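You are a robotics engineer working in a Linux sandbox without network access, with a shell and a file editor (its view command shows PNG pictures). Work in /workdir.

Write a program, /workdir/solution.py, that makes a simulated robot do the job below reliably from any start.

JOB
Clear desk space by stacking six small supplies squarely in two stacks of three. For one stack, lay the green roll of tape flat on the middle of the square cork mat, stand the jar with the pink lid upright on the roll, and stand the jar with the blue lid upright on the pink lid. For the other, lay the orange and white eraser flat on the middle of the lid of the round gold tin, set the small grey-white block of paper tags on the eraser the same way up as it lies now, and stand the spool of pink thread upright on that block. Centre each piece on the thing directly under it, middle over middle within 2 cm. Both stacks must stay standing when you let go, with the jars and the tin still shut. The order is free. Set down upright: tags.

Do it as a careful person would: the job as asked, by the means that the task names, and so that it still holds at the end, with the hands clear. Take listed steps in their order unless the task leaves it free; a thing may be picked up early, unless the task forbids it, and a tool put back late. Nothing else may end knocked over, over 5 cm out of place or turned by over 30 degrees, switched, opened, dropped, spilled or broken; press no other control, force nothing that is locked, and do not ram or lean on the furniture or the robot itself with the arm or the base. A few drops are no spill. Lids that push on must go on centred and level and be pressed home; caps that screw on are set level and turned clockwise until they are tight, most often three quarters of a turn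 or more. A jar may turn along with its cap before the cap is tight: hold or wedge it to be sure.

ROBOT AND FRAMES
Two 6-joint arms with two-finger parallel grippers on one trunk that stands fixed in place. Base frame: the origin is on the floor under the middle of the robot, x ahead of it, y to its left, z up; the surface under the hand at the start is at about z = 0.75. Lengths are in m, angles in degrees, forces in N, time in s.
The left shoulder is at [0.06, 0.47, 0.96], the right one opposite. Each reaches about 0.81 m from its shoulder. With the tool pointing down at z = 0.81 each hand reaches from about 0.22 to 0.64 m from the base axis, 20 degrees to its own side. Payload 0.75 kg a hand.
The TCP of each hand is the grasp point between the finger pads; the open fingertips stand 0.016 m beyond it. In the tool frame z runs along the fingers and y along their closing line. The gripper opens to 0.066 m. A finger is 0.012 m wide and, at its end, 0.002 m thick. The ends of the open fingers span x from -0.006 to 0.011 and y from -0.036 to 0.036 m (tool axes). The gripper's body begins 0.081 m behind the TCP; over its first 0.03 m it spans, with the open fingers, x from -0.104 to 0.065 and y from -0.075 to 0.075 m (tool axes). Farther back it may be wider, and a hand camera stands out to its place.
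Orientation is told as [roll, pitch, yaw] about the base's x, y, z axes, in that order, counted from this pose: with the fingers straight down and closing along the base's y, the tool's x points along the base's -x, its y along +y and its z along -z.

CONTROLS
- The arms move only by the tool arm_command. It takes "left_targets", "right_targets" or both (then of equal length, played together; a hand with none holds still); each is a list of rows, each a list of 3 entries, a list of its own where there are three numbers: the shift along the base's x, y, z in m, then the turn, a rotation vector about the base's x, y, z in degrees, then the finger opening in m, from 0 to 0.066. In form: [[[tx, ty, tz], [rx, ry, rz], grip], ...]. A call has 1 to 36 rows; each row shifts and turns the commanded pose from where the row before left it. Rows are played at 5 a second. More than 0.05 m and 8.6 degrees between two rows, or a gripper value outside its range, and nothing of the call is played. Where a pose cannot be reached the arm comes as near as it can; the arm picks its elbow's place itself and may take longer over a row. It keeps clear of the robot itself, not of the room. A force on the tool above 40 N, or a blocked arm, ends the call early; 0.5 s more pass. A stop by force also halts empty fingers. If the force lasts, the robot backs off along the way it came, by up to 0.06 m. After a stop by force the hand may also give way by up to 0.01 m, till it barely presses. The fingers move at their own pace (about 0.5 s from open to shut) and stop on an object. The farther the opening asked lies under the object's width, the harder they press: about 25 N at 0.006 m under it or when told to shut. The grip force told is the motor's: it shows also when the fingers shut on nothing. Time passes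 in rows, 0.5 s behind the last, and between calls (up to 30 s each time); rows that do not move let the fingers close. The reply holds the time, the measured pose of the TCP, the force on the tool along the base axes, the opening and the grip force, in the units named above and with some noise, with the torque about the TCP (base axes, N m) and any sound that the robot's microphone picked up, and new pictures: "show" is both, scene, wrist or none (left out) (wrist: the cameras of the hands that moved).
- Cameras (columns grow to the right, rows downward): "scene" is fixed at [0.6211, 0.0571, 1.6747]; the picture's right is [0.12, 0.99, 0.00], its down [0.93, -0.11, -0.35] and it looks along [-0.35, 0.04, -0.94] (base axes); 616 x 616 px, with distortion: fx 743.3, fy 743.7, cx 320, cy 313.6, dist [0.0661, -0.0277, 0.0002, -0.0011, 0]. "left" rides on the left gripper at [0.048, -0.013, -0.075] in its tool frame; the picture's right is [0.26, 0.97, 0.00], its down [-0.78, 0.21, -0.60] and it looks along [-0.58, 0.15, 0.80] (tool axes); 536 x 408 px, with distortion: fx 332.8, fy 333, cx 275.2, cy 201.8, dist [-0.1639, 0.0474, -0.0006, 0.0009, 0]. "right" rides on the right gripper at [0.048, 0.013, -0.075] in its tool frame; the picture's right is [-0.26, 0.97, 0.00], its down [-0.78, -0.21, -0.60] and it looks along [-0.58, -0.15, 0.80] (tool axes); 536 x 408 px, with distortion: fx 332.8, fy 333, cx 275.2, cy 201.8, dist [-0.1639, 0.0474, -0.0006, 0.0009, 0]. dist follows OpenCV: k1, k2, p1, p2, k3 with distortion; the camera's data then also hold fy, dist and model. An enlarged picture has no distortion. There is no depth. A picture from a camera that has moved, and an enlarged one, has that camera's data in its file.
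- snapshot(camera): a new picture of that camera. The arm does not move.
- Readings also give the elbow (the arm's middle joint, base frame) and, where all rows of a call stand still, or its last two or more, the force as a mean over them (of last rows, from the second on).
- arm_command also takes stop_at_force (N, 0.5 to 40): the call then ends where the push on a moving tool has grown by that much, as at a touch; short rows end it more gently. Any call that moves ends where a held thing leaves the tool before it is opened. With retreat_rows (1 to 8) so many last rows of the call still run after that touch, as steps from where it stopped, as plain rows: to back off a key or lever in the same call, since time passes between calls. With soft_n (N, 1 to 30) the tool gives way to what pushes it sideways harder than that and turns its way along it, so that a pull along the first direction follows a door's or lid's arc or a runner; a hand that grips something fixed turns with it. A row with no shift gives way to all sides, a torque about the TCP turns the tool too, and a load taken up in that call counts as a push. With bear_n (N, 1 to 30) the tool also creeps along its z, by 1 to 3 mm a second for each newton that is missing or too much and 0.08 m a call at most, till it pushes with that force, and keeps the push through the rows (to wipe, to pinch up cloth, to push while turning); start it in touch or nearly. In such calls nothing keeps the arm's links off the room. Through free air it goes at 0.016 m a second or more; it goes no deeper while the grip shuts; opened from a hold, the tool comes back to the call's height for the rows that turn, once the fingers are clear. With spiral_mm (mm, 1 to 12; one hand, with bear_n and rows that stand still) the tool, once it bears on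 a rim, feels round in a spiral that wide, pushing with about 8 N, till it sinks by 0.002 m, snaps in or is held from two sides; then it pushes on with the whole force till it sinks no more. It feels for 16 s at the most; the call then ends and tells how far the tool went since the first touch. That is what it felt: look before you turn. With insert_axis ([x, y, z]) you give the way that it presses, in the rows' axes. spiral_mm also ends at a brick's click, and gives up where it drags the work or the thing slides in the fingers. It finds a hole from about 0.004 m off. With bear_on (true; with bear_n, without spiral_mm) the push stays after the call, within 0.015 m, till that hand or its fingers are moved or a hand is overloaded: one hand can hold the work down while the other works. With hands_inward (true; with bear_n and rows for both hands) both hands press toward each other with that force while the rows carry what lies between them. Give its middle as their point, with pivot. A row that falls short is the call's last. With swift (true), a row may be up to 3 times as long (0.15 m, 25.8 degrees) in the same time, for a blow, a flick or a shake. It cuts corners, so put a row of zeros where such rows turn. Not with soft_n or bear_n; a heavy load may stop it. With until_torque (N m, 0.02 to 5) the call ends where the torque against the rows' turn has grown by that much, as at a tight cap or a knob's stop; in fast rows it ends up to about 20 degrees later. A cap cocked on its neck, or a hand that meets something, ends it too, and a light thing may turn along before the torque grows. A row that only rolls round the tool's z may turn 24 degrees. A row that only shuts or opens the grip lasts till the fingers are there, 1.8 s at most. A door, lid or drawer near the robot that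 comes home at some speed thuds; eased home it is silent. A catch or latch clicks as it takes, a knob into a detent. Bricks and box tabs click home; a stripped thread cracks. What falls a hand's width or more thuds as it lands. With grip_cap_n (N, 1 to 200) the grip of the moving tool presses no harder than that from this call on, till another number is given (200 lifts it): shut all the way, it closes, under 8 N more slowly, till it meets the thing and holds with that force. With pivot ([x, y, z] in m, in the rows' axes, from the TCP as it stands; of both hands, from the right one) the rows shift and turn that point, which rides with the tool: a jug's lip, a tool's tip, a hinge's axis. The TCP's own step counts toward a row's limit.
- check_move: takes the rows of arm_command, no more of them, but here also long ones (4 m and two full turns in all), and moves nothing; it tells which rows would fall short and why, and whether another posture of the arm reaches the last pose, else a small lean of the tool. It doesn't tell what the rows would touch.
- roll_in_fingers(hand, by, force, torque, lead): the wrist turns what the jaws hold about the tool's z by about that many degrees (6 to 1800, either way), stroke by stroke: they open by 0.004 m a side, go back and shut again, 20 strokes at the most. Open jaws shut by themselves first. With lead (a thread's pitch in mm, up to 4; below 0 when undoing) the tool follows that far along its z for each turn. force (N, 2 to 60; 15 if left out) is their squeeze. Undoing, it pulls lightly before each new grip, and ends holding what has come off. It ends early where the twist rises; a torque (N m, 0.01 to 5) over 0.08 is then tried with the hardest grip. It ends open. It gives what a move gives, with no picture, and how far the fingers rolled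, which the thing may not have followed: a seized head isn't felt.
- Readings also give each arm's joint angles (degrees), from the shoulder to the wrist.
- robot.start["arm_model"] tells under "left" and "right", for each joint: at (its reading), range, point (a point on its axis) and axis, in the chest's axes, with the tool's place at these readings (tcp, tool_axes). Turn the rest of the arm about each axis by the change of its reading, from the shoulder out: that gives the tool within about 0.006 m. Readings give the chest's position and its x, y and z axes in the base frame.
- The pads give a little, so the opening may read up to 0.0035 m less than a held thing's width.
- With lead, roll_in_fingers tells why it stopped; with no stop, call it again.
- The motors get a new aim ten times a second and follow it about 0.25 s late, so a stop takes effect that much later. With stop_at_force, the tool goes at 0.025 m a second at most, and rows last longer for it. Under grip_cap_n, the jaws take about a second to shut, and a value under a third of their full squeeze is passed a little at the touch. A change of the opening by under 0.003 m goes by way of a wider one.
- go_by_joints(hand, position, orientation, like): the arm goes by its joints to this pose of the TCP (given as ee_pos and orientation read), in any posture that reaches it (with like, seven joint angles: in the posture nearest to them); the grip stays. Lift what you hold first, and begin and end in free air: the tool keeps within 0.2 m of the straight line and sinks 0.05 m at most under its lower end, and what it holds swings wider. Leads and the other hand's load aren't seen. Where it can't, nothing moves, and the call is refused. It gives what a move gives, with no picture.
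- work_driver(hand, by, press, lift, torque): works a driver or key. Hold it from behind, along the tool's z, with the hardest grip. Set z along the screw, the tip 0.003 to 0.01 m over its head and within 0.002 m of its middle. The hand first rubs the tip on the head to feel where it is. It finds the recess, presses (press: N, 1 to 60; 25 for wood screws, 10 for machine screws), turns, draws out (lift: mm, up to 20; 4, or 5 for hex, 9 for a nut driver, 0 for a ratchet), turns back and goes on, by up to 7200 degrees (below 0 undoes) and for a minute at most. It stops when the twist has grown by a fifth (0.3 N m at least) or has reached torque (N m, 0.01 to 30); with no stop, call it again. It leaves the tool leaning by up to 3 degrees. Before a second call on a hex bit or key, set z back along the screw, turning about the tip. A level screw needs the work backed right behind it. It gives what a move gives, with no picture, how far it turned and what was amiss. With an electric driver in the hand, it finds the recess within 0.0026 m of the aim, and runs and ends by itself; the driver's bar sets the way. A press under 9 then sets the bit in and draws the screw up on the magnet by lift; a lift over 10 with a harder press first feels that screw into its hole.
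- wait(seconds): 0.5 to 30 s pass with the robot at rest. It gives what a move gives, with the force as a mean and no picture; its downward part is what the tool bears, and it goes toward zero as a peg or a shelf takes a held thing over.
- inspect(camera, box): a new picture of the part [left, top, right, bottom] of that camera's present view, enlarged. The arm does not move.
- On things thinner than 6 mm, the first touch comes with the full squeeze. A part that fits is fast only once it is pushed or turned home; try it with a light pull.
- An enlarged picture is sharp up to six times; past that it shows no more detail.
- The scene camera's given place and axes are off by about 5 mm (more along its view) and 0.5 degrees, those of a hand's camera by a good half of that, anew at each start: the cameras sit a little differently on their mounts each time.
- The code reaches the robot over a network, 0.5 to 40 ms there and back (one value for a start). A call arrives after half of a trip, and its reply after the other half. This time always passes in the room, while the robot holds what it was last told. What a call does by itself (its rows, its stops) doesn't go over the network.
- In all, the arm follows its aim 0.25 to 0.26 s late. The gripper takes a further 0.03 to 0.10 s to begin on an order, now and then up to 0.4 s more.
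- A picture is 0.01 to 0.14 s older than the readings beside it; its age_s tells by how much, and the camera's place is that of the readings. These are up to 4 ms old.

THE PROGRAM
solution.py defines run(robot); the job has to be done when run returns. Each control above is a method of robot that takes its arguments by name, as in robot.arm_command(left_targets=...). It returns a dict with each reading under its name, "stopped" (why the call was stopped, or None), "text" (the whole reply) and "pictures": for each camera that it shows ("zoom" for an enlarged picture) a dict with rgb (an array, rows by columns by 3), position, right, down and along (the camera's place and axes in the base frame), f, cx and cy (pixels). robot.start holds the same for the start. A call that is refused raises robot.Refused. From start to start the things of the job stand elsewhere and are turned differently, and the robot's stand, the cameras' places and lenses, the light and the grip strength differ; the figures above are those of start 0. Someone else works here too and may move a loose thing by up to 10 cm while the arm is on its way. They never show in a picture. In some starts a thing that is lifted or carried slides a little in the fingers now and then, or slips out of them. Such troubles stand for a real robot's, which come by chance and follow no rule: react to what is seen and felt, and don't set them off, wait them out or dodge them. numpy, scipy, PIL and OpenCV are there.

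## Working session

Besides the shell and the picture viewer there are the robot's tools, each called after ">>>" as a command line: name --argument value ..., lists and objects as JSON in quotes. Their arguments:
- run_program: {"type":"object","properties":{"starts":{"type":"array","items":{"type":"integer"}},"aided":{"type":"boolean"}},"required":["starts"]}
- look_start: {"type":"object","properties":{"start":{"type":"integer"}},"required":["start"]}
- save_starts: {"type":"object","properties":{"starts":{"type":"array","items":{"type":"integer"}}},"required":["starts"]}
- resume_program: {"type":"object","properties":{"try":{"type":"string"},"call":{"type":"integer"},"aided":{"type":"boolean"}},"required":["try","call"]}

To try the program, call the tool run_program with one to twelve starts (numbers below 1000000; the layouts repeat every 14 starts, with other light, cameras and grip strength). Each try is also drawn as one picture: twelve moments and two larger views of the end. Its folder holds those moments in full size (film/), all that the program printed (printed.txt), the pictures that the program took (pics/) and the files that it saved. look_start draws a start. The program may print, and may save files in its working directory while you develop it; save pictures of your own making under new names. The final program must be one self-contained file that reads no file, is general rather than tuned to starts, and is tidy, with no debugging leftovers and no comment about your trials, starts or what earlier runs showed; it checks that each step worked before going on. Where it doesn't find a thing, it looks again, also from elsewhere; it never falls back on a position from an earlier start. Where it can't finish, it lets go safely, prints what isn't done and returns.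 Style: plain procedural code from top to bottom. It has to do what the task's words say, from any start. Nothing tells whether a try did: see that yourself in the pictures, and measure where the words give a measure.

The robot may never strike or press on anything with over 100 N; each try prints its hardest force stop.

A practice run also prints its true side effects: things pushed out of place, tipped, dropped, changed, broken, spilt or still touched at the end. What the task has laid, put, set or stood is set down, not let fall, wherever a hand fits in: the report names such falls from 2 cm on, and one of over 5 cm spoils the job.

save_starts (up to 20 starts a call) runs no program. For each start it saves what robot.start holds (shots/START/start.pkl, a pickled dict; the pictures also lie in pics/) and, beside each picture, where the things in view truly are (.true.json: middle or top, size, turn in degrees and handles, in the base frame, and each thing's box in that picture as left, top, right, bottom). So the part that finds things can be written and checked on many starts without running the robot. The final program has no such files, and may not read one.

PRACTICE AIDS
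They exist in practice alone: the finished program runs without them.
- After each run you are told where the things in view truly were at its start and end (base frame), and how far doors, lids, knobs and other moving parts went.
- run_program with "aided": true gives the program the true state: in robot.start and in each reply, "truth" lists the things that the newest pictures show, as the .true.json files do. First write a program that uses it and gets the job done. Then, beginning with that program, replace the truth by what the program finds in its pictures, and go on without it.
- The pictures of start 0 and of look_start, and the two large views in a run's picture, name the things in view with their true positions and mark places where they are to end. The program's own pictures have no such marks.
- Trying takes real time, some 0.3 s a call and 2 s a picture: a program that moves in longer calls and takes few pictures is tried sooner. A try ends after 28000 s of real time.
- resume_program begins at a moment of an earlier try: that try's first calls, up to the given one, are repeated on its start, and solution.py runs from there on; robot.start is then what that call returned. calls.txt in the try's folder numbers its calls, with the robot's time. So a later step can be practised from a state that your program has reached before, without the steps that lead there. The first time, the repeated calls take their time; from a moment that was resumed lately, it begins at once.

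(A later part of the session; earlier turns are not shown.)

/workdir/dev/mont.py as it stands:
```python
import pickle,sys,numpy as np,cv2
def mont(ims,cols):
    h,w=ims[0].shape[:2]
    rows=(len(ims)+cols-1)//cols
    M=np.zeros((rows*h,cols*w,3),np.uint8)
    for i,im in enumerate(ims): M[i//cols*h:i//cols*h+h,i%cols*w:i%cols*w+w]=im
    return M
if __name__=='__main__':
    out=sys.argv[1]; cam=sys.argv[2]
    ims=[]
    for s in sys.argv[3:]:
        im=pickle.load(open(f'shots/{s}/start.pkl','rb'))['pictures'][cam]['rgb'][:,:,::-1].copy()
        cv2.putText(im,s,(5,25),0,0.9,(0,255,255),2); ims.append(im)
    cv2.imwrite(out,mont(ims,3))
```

View /workdir/dev/a.png

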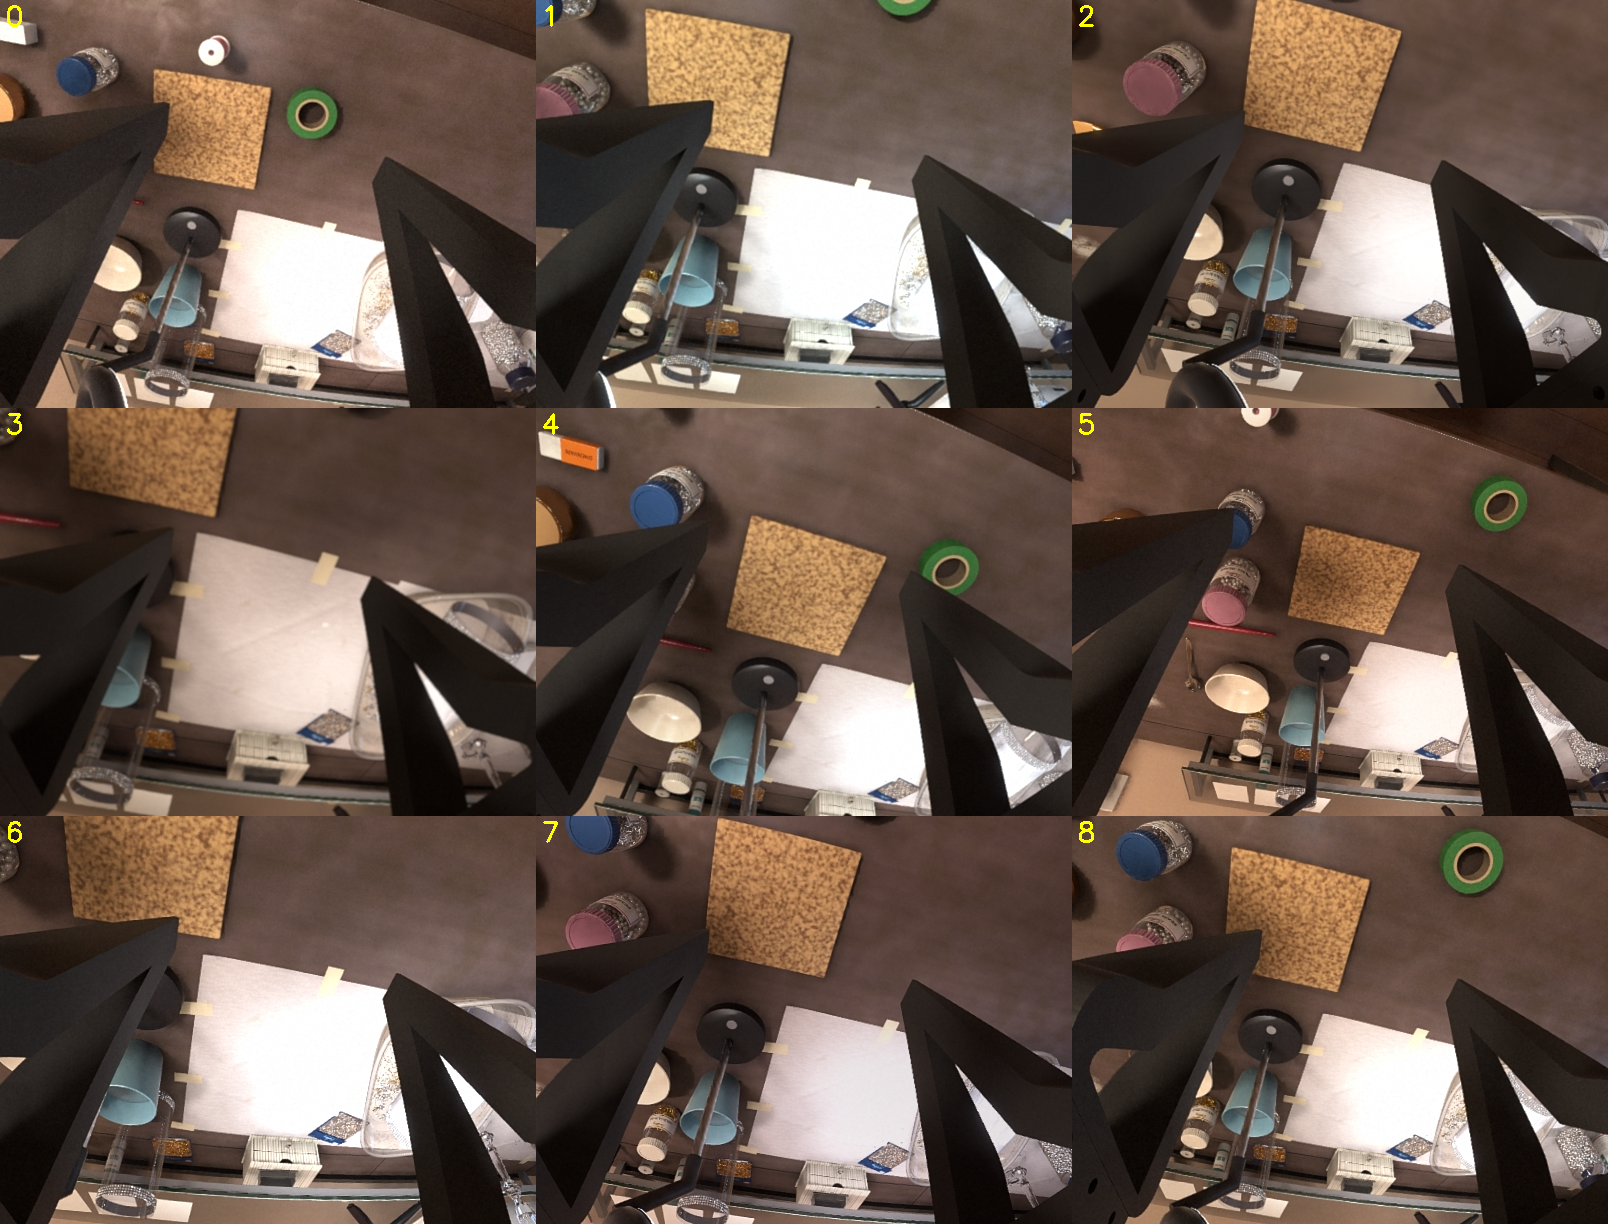

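View /workdir/dev/b.png

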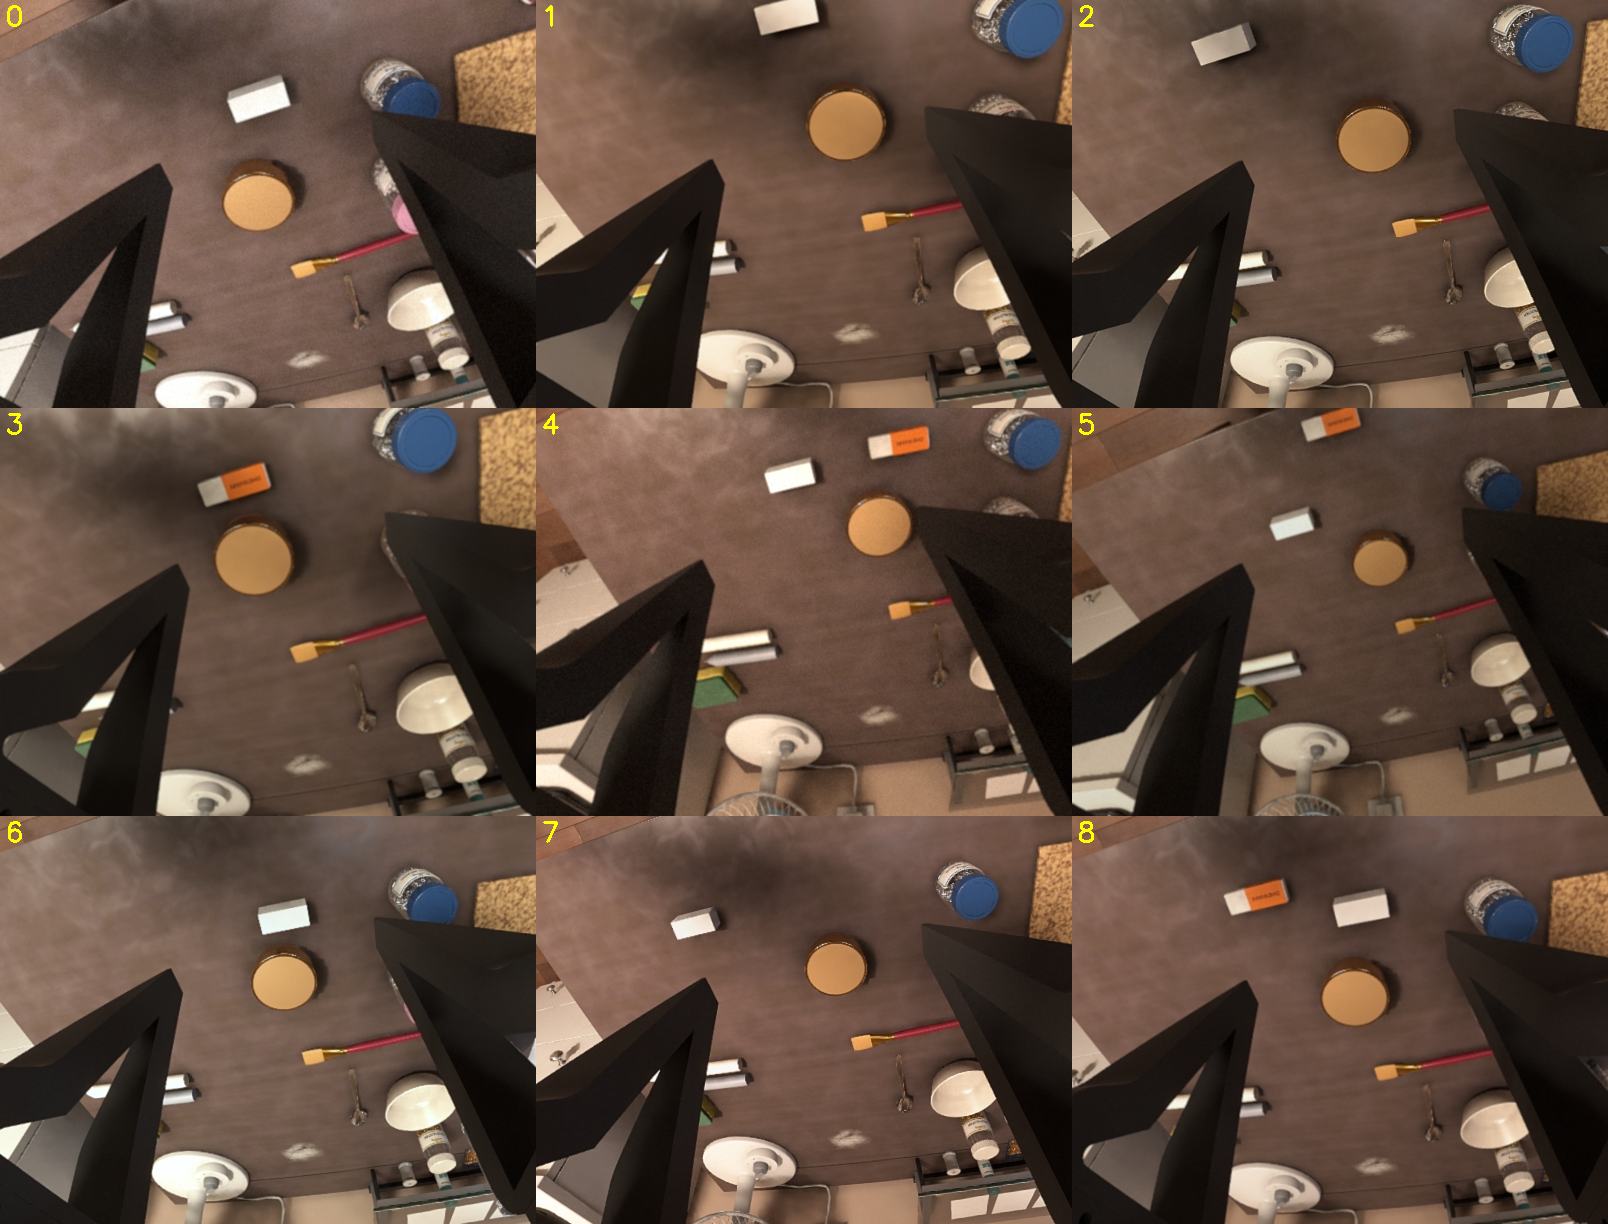

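```bash
cd /workdir; cat > solution.py <<'E'
import numpy as np, pickle
from scipy.spatial.transform import Rotation as Ro
LOG=[]
def run(robot):
    st={'r':robot.start}
    cmd={h:(np.array(robot.start[h+'_ee_pos']),Ro.from_euler('xyz',robot.start[h+'_orientation'],degrees=True)) for h in ('left','right')}
    def move(h,p,e=(0,0,0),g=0.066,show=None,tag=''):
        p=np.array(p); R=Ro.from_euler('xyz',e,degrees=True)
        d=p-cmd[h][0]; rv=(R*cmd[h][1].inv()).as_rotvec(degrees=True)
        n=int(max(np.linalg.norm(d)/0.03,np.linalg.norm(rv)/8))+1
        rows=[[list(map(float,d/n)),list(map(float,rv/n)),g]]*n+[[[0,0,0],[0,0,0],g]]*2
        kw={h+'_targets':rows}
        if show: kw['show']=show
        r=robot.arm_command(**kw); cmd[h]=(p,R)
        print(tag,h,p,e,'err',((np.array(r[h+'_ee_pos'])-p)*1000).round(1),r[h+'_orientation'],r[h+'_contact_force'],r[h+'_grip_width'],r['stopped'],r['time_s'],r[h+'_joint angles'])
        LOG.append((tag,h,r)); return r
    move('left',(0.28,0.55,1.05)); r=move('right',(0.28,-0.5,1.05),show='scene')
    print(r['text']); print(r.keys())
    p=r['pictures']['scene']
    def pix(X):
        d=np.array(X)-p['position']; z=d@p['along']
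        return p['f']*d@p['right']/z+p['cx'],p['f']*d@p['down']/z+p['cy']
    T={t['name']:t for t in (r['truth'] if isinstance(r['truth'],list) else r['truth']['things']) if 'centre' in t}
    u,v=pix((0.42,0.06,0.75))
    r=robot.inspect(camera='scene',box=[int(max(0,u-220)),int(max(0,v-220)),int(min(616,u+220)),int(min(616,v+220))]); LOG.append(('z','s',r)); print(r['text'], r['pictures']['zoom']['rgb'].shape)
    for n in ['insulating tape','pearl bead jar','bugle bead jar','eraser','candle tin lid','price tag pad','thread spool']:
        u,v=pix(T[n]['centre'])
        r=robot.inspect(camera='scene',box=[int(u-50),int(v-50),int(u+50),int(v+50)]); LOG.append(('z','s',r))
    print({k:(v if k!='rgb' else v.shape) for k,v in r['pictures']['zoom'].items()})
    for h,names in (('left',['insulating tape','bugle bead jar','pearl bead jar']),('right',['price tag pad','eraser','thread spool','candle tin lid'])):
        for n in names:
            c=T[n]['centre']; top=T[n]['foot_top_z'][1]
            move(h,(c[0],c[1],0.98),show='wrist',tag=n)
            move(h,(c[0],c[1],0.90),show='wrist',tag=n)
            move(h,(c[0],c[1],top+0.045),show='wrist',tag=n)
            move(h,(c[0],c[1],0.98),tag=n)
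        for g in (0.045,0.02,0.0):
            move(h,(c[0],c[1],0.98),g=g,show='wrist',tag='grip')
        r=robot.inspect(camera=h,box=[170,60,370,260]); LOG.append(('z',h,r))
        move(h,(0.28,0.55 if h=='left' else -0.5,1.05))
    pickle.dump(LOG,open('log.pkl','wb'))
E
```

```text
(no output)
```

>>> run_program --starts '[9]' --aided true

```text
start 9: the program ran to its end; ended at 75 s after 48 calls; force stops 0; side effects: none; picture: runs/002_start9/film.png
truly, at the start (base frame, m): insulating tape middle [0.306, 0.189, 0.759], turned 17.0 degrees; cork drying mat top [0.438, 0.125, 0.755], turned -90.0 degrees; pearl bead jar middle [0.457, -0.025, 0.788], turned -90.0 degrees; bugle bead jar middle [0.357, -0.025, 0.783], turned -90.0 degrees; pearl bead jar lid middle [0.457, -0.025, 0.823], turned -90.0 degrees; eraser middle [0.282, -0.149, 0.756], turned -90.0 degrees; candle tin lid middle [0.427, -0.175, 0.774], turned -90.0 degrees; price tag pad middle [0.348, -0.263, 0.762], turned -90.0 degrees; thread spool middle [0.26, 0.053, 0.771], turned 19.0 degrees; gold candle tin middle [0.427, -0.175, 0.765], turned -90.0 degrees; bugle bead jar lid middle [0.357, -0.025, 0.813], turned -90.0 degrees; ring light middle [0.591, 0.114, 0.955], turned -90.0 degrees; cork drying mat middle [0.438, 0.125, 0.753], turned -90.0 degrees; wide glue brush middle [0.565, -0.068, 0.756], turned -86.0 degrees; ring light key middle [0.567, 0.12, 0.772], slid to -0.0 (shut 0.0, open 0.002); long dinner candle middle [0.576, -0.445, 0.761], turned 180.0 degrees
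truly, at the end (base frame, m): insulating tape middle [0.306, 0.189, 0.759], turned 17.0 degrees; cork drying mat top [0.438, 0.125, 0.755], turned -90.0 degrees; pearl bead jar middle [0.457, -0.025, 0.788], turned -90.0 degrees; bugle bead jar middle [0.357, -0.025, 0.783], turned -90.0 degrees; pearl bead jar lid middle [0.457, -0.025, 0.823], turned -90.0 degrees; eraser middle [0.282, -0.149, 0.756], turned -90.0 degrees; candle tin lid middle [0.427, -0.175, 0.774], turned -90.0 degrees; price tag pad middle [0.348, -0.263, 0.762], turned -90.0 degrees; thread spool middle [0.26, 0.053, 0.771], turned 19.0 degrees; long dinner candle middle [0.576, -0.445, 0.761], turned 180.0 degrees; short candle middle [0.611, -0.415, 0.761], turned 180.0 degrees
truly, parts that move: ring light key slides from 0 (shut) to 2 (open) mm: -0 at the start, -0 to -0 on the way, -0 at the end
[55.3, 6.5, 0.0, 96.9, -0.3, 76.1, 55.3]
eraser right [ 0.282 -0.149  0.9  ] (0, 0, 0) err [ 0.5 -0.9  6.4] [0.5, -0.8, -0.1] [1.8, 1.1, 5.5] 0.0661 None 48.6 [55.4, 11.7, 0.0, 105.1, -0.3, 62.3, 55.5]
eraser right [ 0.282 -0.149  0.807] (0, 0, 0) err [ 0.8 -0.8  7.4] [0.5, -0.7, 0.0] [1.7, 2.2, 6.0] 0.0661 None 50.4 [55.3, 21.6, 0.0, 110.8, -0.4, 46.7, 55.5]
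eraser right [ 0.282 -0.149  0.98 ] (0, 0, 0) err [ 1.  -2.7 -8.7] [-1.3, 0.3, -0.2] [0.4, -0.1, -9.2] 0.0661 None 52.5 [55.3, 8.5, 0.0, 96.4, -0.5, 76.4, 55.6]
thread spool right [0.26  0.053 0.98 ] (0, 0, 0) err [ 1.6 -1.   0.2] [-0.1, -0.6, 0.1] [-8.9, -26.5, -8.5] 0.0661 None 54.8 [69.1, 50.0, 0.0, 26.0, -0.6, 103.8, 68.8]
thread spool right [0.26  0.053 0.9  ] (0, 0, 0) err [ -0.4  -4.  -18.7] [-2.0, 0.1, 0.0] [10.8, 28.2, 0.5] 0.0661 None 56.3 [69.2, 48.7, 0.0, 47.5, -0.6, 85.8, 69.1]
thread spool right [0.26  0.053 0.838] (0, 0, 0) err [ 0.2 -2.2  4.7] [0.2, -0.7, 0.0] [1.2, 4.1, 4.7] 0.0661 None 57.9 [69.2, 48.7, 0.0, 54.9, -0.6, 76.0, 69.3]
thread spool right [0.26  0.053 0.98 ] (0, 0, 0) err [1.3 0.8 1.1] [-0.1, -0.6, -0.4] [-8.8, -23.0, -6.6] 0.0661 None 59.8 [69.2, 51.5, 0.0, 22.8, -0.6, 105.5, 69.3]
candle tin lid right [ 0.427 -0.175  0.98 ] (0, 0, 0) err [  0.8   0.5 -12.1] [-1.0, 0.9, -0.1] [10.8, 10.2, 0.0] 0.0661 None 62.7 [38.8, 24.7, 0.0, 73.1, -0.1, 83.7, 38.9]
candle tin lid right [ 0.427 -0.175  0.9  ] (0, 0, 0) err [0.7 0.6 4.7] [0.4, -0.7, -0.1] [1.9, 2.4, 6.7] 0.0661 None 64.3 [38.8, 26.2, 0.0, 82.9, -0.1, 70.1, 38.9]
candle tin lid right [ 0.427 -0.175  0.829] (0, 0, 0) err [-0.7 -0.6  5.5] [0.4, -0.7, 0.0] [2.8, 2.0, 5.8] 0.0661 None 65.8 [38.9, 31.5, 0.0, 88.6, -0.1, 59.1, 38.9]
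candle tin lid right [ 0.427 -0.175  0.98 ] (0, 0, 0) err [ -0.8  -1.7 -15.4] [-1.1, 1.1, -0.2] [-0.2, -0.2, -8.0] 0.0661 None 67.9 [38.8, 24.3, 0.0, 74.2, -0.1, 83.0, 38.9]
grip right [ 0.427 -0.175  0.98 ] (0, 0, 0) err [ -1.5  -0.6 -14.9] [-0.8, 1.2, -0.2] [0.9, 1.1, -6.8] 0.045 None 69.2 [38.8, 24.3, 0.0, 74.2, 0.2, 83.0, 38.9]
grip right [ 0.427 -0.175  0.98 ] (0, 0, 0) err [ -1.6  -0.9 -12.9] [-0.8, 1.3, -0.2] [-0.3, -0.7, -7.5] 0.02 None 70.6 [38.8, 24.2, 0.0, 73.9, 0.2, 83.4, 38.9]
grip right [ 0.427 -0.175  0.98 ] (0, 0, 0) err [ -1.5  -0.9 -12.4] [-0.8, 1.3, -0.2] [-0.8, -0.6, -7.5] 0.0 None 71.9 [38.8, 24.2, 0.0, 73.8, 0.2, 83.5, 38.9]
 right [ 0.28 -0.5   1.05] (0, 0, 0) err [ 5.8 -1.1  4.2] [0.9, -0.2, -0.1] [10.2, -0.9, 3.7] 0.0661 None 75.4 [-8.6, -24.9, 0.0, 115.5, 0.9, 89.3, -8.6]
```

```bash
cd /workdir/runs/002_start9; ls . pics film; cat printed.txt | cut -c1-260; head -20 calls.txt | cut -c1-200
```

```text
.:
calls.txt
film
film.png
log.pkl
pics
printed.txt
solution.py

film:
00_0s.png
01_7s.png
02_12s.png
03_23s.png
04_29s.png
05_37s.png
06_43s.png
07_49s.png
08_55s.png
09_66s.png
10_72s.png
11_75s.png

pics:
000_left.json
000_left.png
000_right.json
000_right.png
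000_scene.json
000_scene.png
002_scene.json
002_scene.png
003_zoom.json
003_zoom.png
004_zoom.json
004_zoom.png
005_zoom.json
005_zoom.png
006_zoom.json
006_zoom.png
007_zoom.json
007_zoom.png
008_zoom.json
008_zoom.png
009_zoom.json
009_zoom.png
010_zoom.json
010_zoom.png
011_left.json
011_left.png
012_left.json
012_left.png
014_left.json
014_left.png
016_left.json
016_left.png
018_left.json
018_left.png
019_left.json
019_left.png
021_left.json
021_left.png
023_left.json
023_left.png
024_left.json
024_left.png
026_left.json
026_left.png
028_left.json
028_left.png
029_left.json
029_left.png
030_zoom.json
030_zoom.png
033_right.json
033_right.png
034_right.json
034_right.png
035_right.json
035_right.png
038_right.json
038_right.png
039_right.json
039_right.png
041_right.json
041_right.png
043_right.json
043_right.png
045_right.json
045_right.png
046_right.json
046_right.png
049_right.json
049_right.png
050_right.json
050_right.png
051_right.json
051_right.png
054_right.json
054_right.png
055_right.json
055_right.png
056_right.json
056_right.png
058_zoom.json
058_zoom.png
 left [0.28 0.55 1.05] (0, 0, 0) err [-2.2 -1.   3.6] [-1.1, -0.1, 0.0] [-7.0, -4.0, -7.4] 0.0661 None 4.0 [-20.9, -24.0, 0.0, 114.9, 1.1, 89.4, -21.0]
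 right [ 0.28 -0.5   1.05] (0, 0, 0) err [2.3 0.2 4.5] [0.8, -0.1, -0.3] [11.1, 0.2, 4.0] 0.0661 None 7.1 [-8.4, -25.6, 0.0, 116.0, 0.8, 89.6, -8.1]
time_s: 7.1
left_ee_pos: [0.278, 0.5492, 1.0542]
left_orientation: [-1.1, -0.2, 0.0]
left_contact_force: [-5.0, -3.8, -5.9]
left_mean force: [-6.08, -3.84, -5.68]
left_ft_torque: [0.17, -0.21, 0.06]
left_grip_width: 0.0661
left_grip_force: 0.0
left_joint angles: [-20.9, -23.9, 0.0, 114.8, 1.1, 89.4, -21.0]
left_elbow: [-0.0028, 0.4459, 1.2581]
right_ee_pos: [0.2823, -0.4998, 1.0545]
right_orientation: [0.8, -0.1, -0.3]
right_contact_force: [11.1, 0.2, 4.0]
right_mean force: [10.47, -0.61, 3.7]
right_ft_torque: [-0.17, -0.41, -0.05]
right_grip_width: 0.0661
right_grip_force: 0.0
right_joint angles: [-8.4, -25.6, 0.0, 116.0, 0.8, 89.6, -8.1]
right_elbow: [-0.0151, -0.459, 1.256]
right joints allow a turn about the tool's z of: [180.0, -160.0]
chest position: [0.0, 0.0001, 0.96]
chest axes: [[1.0, 0.0, 0.0], [0.0, 1.0, 0.0], [0.0, 0.0, 1.0]]
dict_keys(['stopped', 'text', 'time_s', 'left_ee_pos', 'left_orientation', 'left_contact_force', 'left_mean force', 'left_ft_torque', 'left_grip_width', 'left_grip_force', 'left_joint angles', 'left_elbow', 'right_ee_pos', 'right_orientation', 'right_contact_f
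1.41 times; it has an f, cx and cy of its own (616, 616, 3)
{'position': array([0.0452, 0.1465, 1.6668]), 'right': array([-0.6849, -0.7287,  0.    ]), 'down': array([-0.6904,  0.6489, -0.3197]), 'along': array([ 0.233 , -0.219 , -0.9475]), 'f': 3758.1, 'cx': 634.1, 'cy': -2.3, 'age_s': 0.066, 'rgb': (616, 616, 3)}
insulating tape left [0.306 0.189 0.98 ] (0, 0, 0) err [-1.8  3.1  3.5] [-0.4, 0.1, 0.0] [-8.1, 10.5, -2.9] 0.0661 None 10.8 [48.5, 3.6, 0.0, 100.4, 0.3, 75.8, 48.4]
insulating tape left [0.306 0.189 0.9  ] (0, 0, 0) err [-0.8  2.   8.2] [-0.9, -0.5, 0.1] [2.6, -0.6, 6.2] 0.0661 None 12.4 [48.6, 8.4, 0.0, 109.4, 0.3, 61.2, 48.5]
insulating tape left [0.306 0.189 0.814] (0, 0, 0) err [-0.7 -0.4  8.1] [-0.8, -0.6, -0.1] [2.1, -1.3, 5.4] 0.0661 None 13.9 [48.9, 18.2, 0.0, 114.7, 0.2, 46.1, 48.6]
insulating tape left [0.306 0.189 0.98 ] (0, 0, 0) err [-2.8 -0.8 -7.4] [0.7, 1.0, -0.3] [0.0, -0.3, -8.7] 0.0661 None 16.0 [49.1, 5.4, 0.0, 100.1, 0.3, 75.7, 48.7]
bugle bead jar left [ 0.357 -0.025  0.98 ] (0, 0, 0) err [-2.6 13.4  1.4] [-0.3, -0.1, -0.1] [-7.8, 14.1, -2.1] 0.0661 None 18.2 [58.5, 54.6, 0.0, 16.8, 0.1, 108.3, 58.4]
bugle bead jar left [ 0.357 -0.025  0.9  ] (0, 0, 0) err [ -4.3  15.8 -18.8] [1.5, 1.0, 0.0] [17.9, -27.8, -0.1] 0.0661 None 19.7 [58.6, 50.3, 0.0, 44.5, 0.1, 87.0, 58.5]
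bugle bead jar left [ 0.357 -0.025  0.862] (0, 0, 0) err [-4.1 15.3 -6. ] [0.5, 0.3, 0.0] [2.9, -4.3, 0.0] 0.0661 None 21.1 [58.6, 50.2, 0.0, 49.6, 0.1, 80.9, 58.6]
bugle bead jar left [ 0.357 -0.025  0.98 ] (0, 0, 0) err [-3.7 13.1  1.5] [-0.2, -0.1, -0.2] [0.7, -0.7, 2.8] 0.0661 None 22.8 [58.7, 54.6, 0.0, 16.8, 0.0, 108.4, 58.5]
pearl bead jar left [ 0.457 -0.025  0.98 ] (0, 0, 0) err [-102.7   12.9    1.3] [-0.3, -0.2, -0.1] [-5.9, 7.8, -1.4] 0.0661 None 23.5 [58.6, 55.8, 0.0, 14.4, 0.0, 109.5, 58.5]
pearl bead jar left [ 0.457 -0.025  0.9  ] (0, 0, 0) err [-103.5   14.9  -20.4] [1.5, 1.0, 0.1] [17.3, -28.3, 0.7] 0.0661 None 25.1 [58.5, 50.7, 0.0, 43.9, 0.1, 87.1, 58.6]
pearl bead jar left [ 0.457 -0.025  0.872] (0, 0, 0) err [-102.5   14.5  -11. ] [0.7, 0.5, 0.2] [11.9, -17.0, 1.4] 0.0661 None 26.3 [58.5, 50.6, 0.0, 47.8, 0.1, 82.5, 58.6]
pearl bead jar left [ 0.457 -0.025  0.98 ] (0, 0, 0) err [-1.025e+02  1.250e+01 -1.000e-01] [-0.3, -0.2, -0.1] [-7.8, 10.4, -1.8] 0.0661 None 28.0 [58.6, 55.5, 0.0, 15.3, 0.0, 108.9, 58.5]
grip left [ 0.457 -0.025  0.98 ] (0, 0, 0) err [-1.019e+02  1.260e+01 -1.000e-01] [-0.2, -0.4, 0.0] [-5.2, 8.2, -0.6] 0.045 None 29.3 [58.6, 55.8, 0.0, 14.6, -0.2, 109.2, 58.5]
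grip left [ 0.457 -0.025  0.98 ] (0, 0, 0) err [-101.8   12.2    0.2] [-0.3, -0.4, 0.0] [-5.1, 7.9, 0.4] 0.02 None 30.6 [58.6, 55.9, 0.0, 14.4, -0.1, 109.2, 58.5]
grip left [ 0.457 -0.025  0.98 ] (0, 0, 0) err [-102.1   12.5  -10. ] [0.6, 0.2, -0.1] [-4.1, 5.6, -4.1] 0.0 None 32.0 [58.6, 56.2, 0.0, 15.8, -0.1, 108.6, 58.5]
 left [0.28 0.55 1.05] (0, 0, 0) err [-103.8    9.6    4.9] [-1.1, -0.5, 0.0] [-2.4, -5.1, -6.9] 0.0661 None 37.3 [-39.2, -40.8, 0.0, 125.3, 1.1, 95.8, -39.1]
price tag pad right [ 0.348 -0.263  0.98 ] (0, 0, 0) err [-2.8 -4.4  3.7] [0.3, 0.0, -0.2] [-9.1, -8.0, -2.2] 0.0661 None 40.0 [35.2, 0.0, 0.0, 104.8, 0.3, 75.1, 35.4]
price tag pad right [ 0.348 -0.263  0.9  ] (0, 0, 0) err [-1.3 -1.2  8.5] [0.7, -0.6, -0.2] [1.6, 0.7, 6.4] 0.0661 None 41.5 [35.6, 5.4, 0.0, 113.5, 0.3, 60.3, 35.6]
price tag pad right [ 0.348 -0.263  0.819] (0, 0, 0) err [-1.9 -1.3  9.4] [0.7, -0.6, -0.3] [2.7, 0.4, 5.5] 0.0661 None 43.0 [35.6, 14.5, 0.0, 119.3, 0.3, 45.4, 35.6]
price tag pad right [ 0.348 -0.263  0.98 ] (0, 0, 0) err [-1.  -2.3 -6.6] [-0.5, 1.0, -0.3] [-0.5, 0.9, -9.4] 0.0661 None 45.2 [35.4, 1.7, 0.0, 104.7, 0.2, 74.7, 35.6]
eraser right [ 0.282 -0.149  0.98 ] (0, 0, 0) err [-0.9 -3.8  2.1] [0.3, -0.5, 0.0] [-7.6, -10.9, -5.6] 0.0661 None 47.1 [55.3, 6.5, 0.0, 96.9, -0.3, 76.1, 55.3]
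eraser right [ 0.282 -0.149  0.9  ] (0, 0, 0) err [ 0.5 -0.9  6.4] [0.5, -0.8, -0.1] [1.8, 1.1, 5.5] 0.0661 None 48.6 [55.4, 11.7, 0.0, 105.1, -0.3, 62.3, 55.5]
eraser right [ 0.282 -0.149  0.807] (0, 0, 0) err [ 0.8 -0.8  7.4] [0.5, -0.7, 0.0] [1.7, 2.2, 6.0] 0.0661 None 50.4 [55.3, 21.6, 0.0, 110.8, -0.4, 46.7, 55.5]
eraser right [ 0.282 -0.149  0.98 ] (0, 0, 0) err [ 1.  -2.7 -8.7] [-1.3, 0.3, -0.2] [0.4, -0.1, -9.2] 0.0661 None 52.5 [55.3, 8.5, 0.0, 96.4, -0.5, 76.4, 55.6]
thread spool right [0.26  0.053 0.98 ] (0, 0, 0) err [ 1.6 -1.   0.2] [-0.1, -0.6, 0.1] [-8.9, -26.5, -8.5] 0.0661 None 54.8 [69.1, 50.0, 0.0, 26.0, -0.6, 103.8, 68.8]
thread spool right [0.26  0.053 0.9  ] (0, 0, 0) err [ -0.4  -4.  -18.7] [-2.0, 0.1, 0.0] [10.8, 28.2, 0.5] 0.0661 None 56.3 [69.2, 48.7, 0.0, 47.5, -0.6, 85.8, 69.1]
thread spool right [0.26  0.053 0.838] (0, 0, 0) err [ 0.2 -2.2  4.7] [0.2, -0.7, 0.0] [1.2, 4.1, 4.7] 0.0661 None 57.9 [69.2, 48.7, 0.0, 54.9, -0.6, 76.0, 69.3]
thread spool right [0.26  0.053 0.98 ] (0, 0, 0) err [1.3 0.8 1.1] [-0.1, -0.6, -0.4] [-8.8, -23.0, -6.6] 0.0661 None 59.8 [69.2, 51.5, 0.0, 22.8, -0.6, 105.5, 69.3]
candle tin lid right [ 0.427 -0.175  0.98 ] (0, 0, 0) err [  0.8   0.5 -12.1] [-1.0, 0.9, -0.1] [10.8, 10.2, 0.0] 0.0661 None 62.7 [38.8, 24.7, 0.0, 73.1, -0.1, 83.7, 38.9]
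candle tin lid right [ 0.427 -0.175  0.9  ] (0, 0, 0) err [0.7 0.6 4.7] [0.4, -0.7, -0.1] [1.9, 2.4, 6.7] 0.0661 None 64.3 [38.8, 26.2, 0.0, 82.9, -0.1, 70.1, 38.9]
candle tin lid right [ 0.427 -0.175  0.829] (0, 0, 0) err [-0.7 -0.6  5.5] [0.4, -0.7, 0.0] [2.8, 2.0, 5.8] 0.0661 None 65.8 [38.9, 31.5, 0.0, 88.6, -0.1, 59.1, 38.9]
candle tin lid right [ 0.427 -0.175  0.98 ] (0, 0, 0) err [ -0.8  -1.7 -15.4] [-1.1, 1.1, -0.2] [-0.2, -0.2, -8.0] 0.0661 None 67.9 [38.8, 24.3, 0.0, 74.2, -0.1, 83.0, 38.9]
grip right [ 0.427 -0.175  0.98 ] (0, 0, 0) err [ -1.5  -0.6 -14.9] [-0.8, 1.2, -0.2] [0.9, 1.1, -6.8] 0.045 None 69.2 [38.8, 24.3, 0.0, 74.2, 0.2, 83.0, 38.9]
grip right [ 0.427 -0.175  0.98 ] (0, 0, 0) err [ -1.6  -0.9 -12.9] [-0.8, 1.3, -0.2] [-0.3, -0.7, -7.5] 0.02 None 70.6 [38.8, 24.2, 0.0, 73.9, 0.2, 83.4, 38.9]
grip right [ 0.427 -0.175  0.98 ] (0, 0, 0) err [ -1.5  -0.9 -12.4] [-0.8, 1.3, -0.2] [-0.8, -0.6, -7.5] 0.0 None 71.9 [38.8, 24.2, 0.0, 73.8, 0.2, 83.5, 38.9]
 right [ 0.28 -0.5   1.05] (0, 0, 0) err [ 5.8 -1.1  4.2] [0.9, -0.2, -0.1] [10.2, -0.9, 3.7] 0.0661 None 75.4 [-8.6, -24.9, 0.0, 115.5, 0.9, 89.3, -8.6]
1 4.0 s arm_command
2 7.1 s arm_command
3 7.1 s inspect
4 7.1 s inspect
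5 7.2 s inspect
6 7.2 s inspect
7 7.2 s inspect
8 7.2 s inspect
9 7.3 s inspect
10 7.3 s inspect
11 10.8 s arm_command
12 12.4 s arm_command
13 13.9 s arm_command
14 16.0 s arm_command
15 18.2 s arm_command
16 19.7 s arm_command
17 21.1 s arm_command
18 22.8 s arm_command
19 23.5 s arm_command
20 25.1 s arm_command
```

View /workdir/runs/002_start9/film.png

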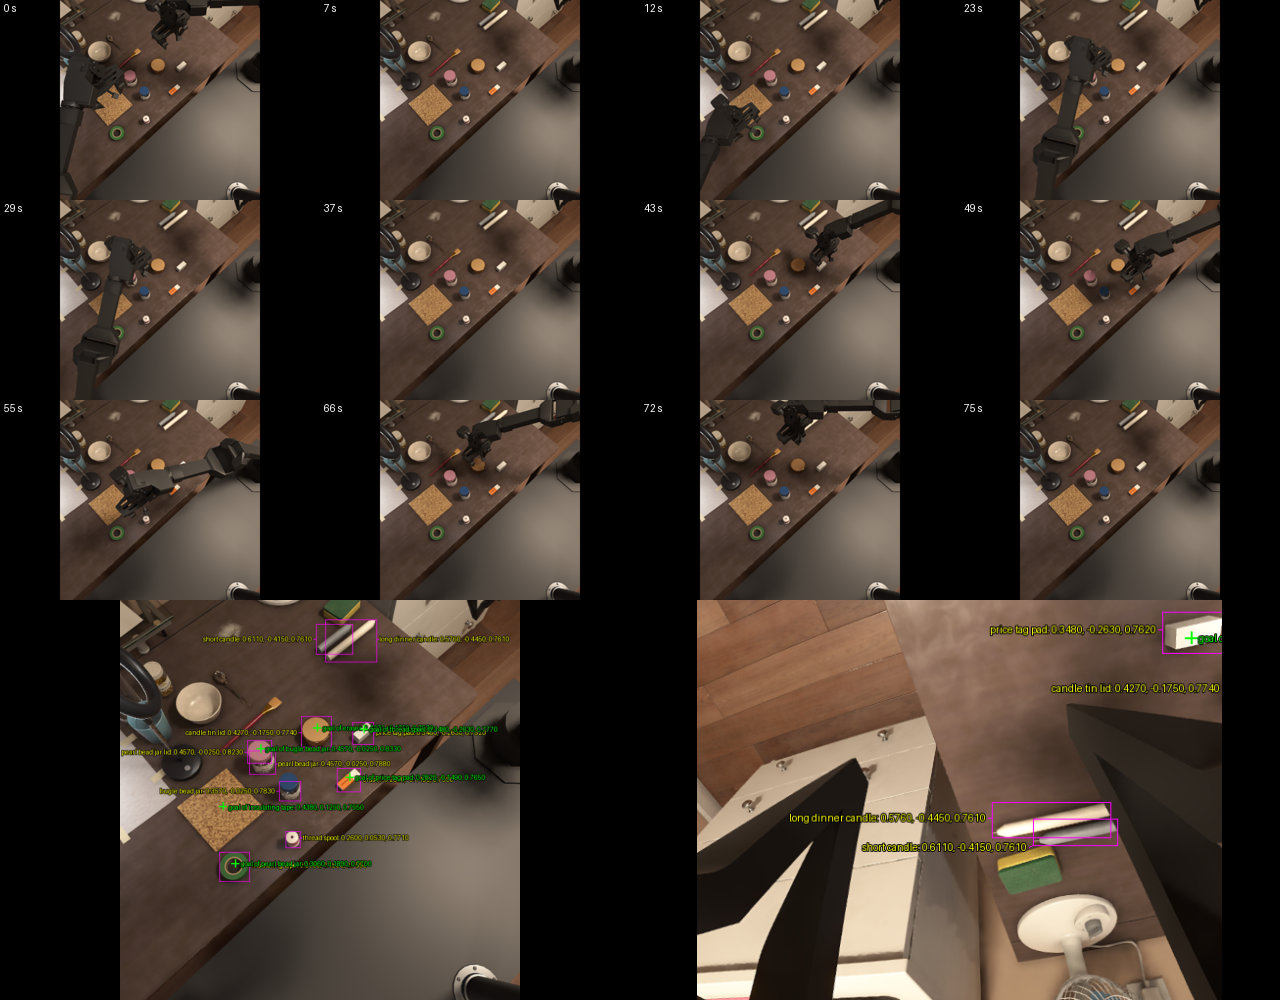

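```bash
cd /workdir; cat > dev/m2.py <<'E'
import sys,cv2,os
sys.path.insert(0,'/workdir/dev')
from mont import mont
out=sys.argv[1]; cols=int(sys.argv[2]); sc=float(sys.argv[3]); ims=[]
for f in sys.argv[4:]:
    im=cv2.imread(f)
    if ims: im=cv2.resize(im,ims[0].shape[1::-1],interpolation=cv2.INTER_AREA)
    else: im=cv2.resize(im,None,fx=sc,fy=sc,interpolation=cv2.INTER_AREA)
    cv2.putText(im,os.path.basename(f)[:-4],(5,18),0,0.55,(0,255,255),1); ims.append(im)
cv2.imwrite(out,mont(ims,cols))
E
P=runs/002_start9/pics; python3 dev/m2.py dev/a.png 4 0.7 $P/00[3-9]_zoom.png $P/010_zoom.png; python3 dev/m2.py dev/b.png 3 1 $P/{014,019,026,028,029}_left.png $P/030_zoom.png $P/{035,041,046}_right.png
```

```text
(no output)
```

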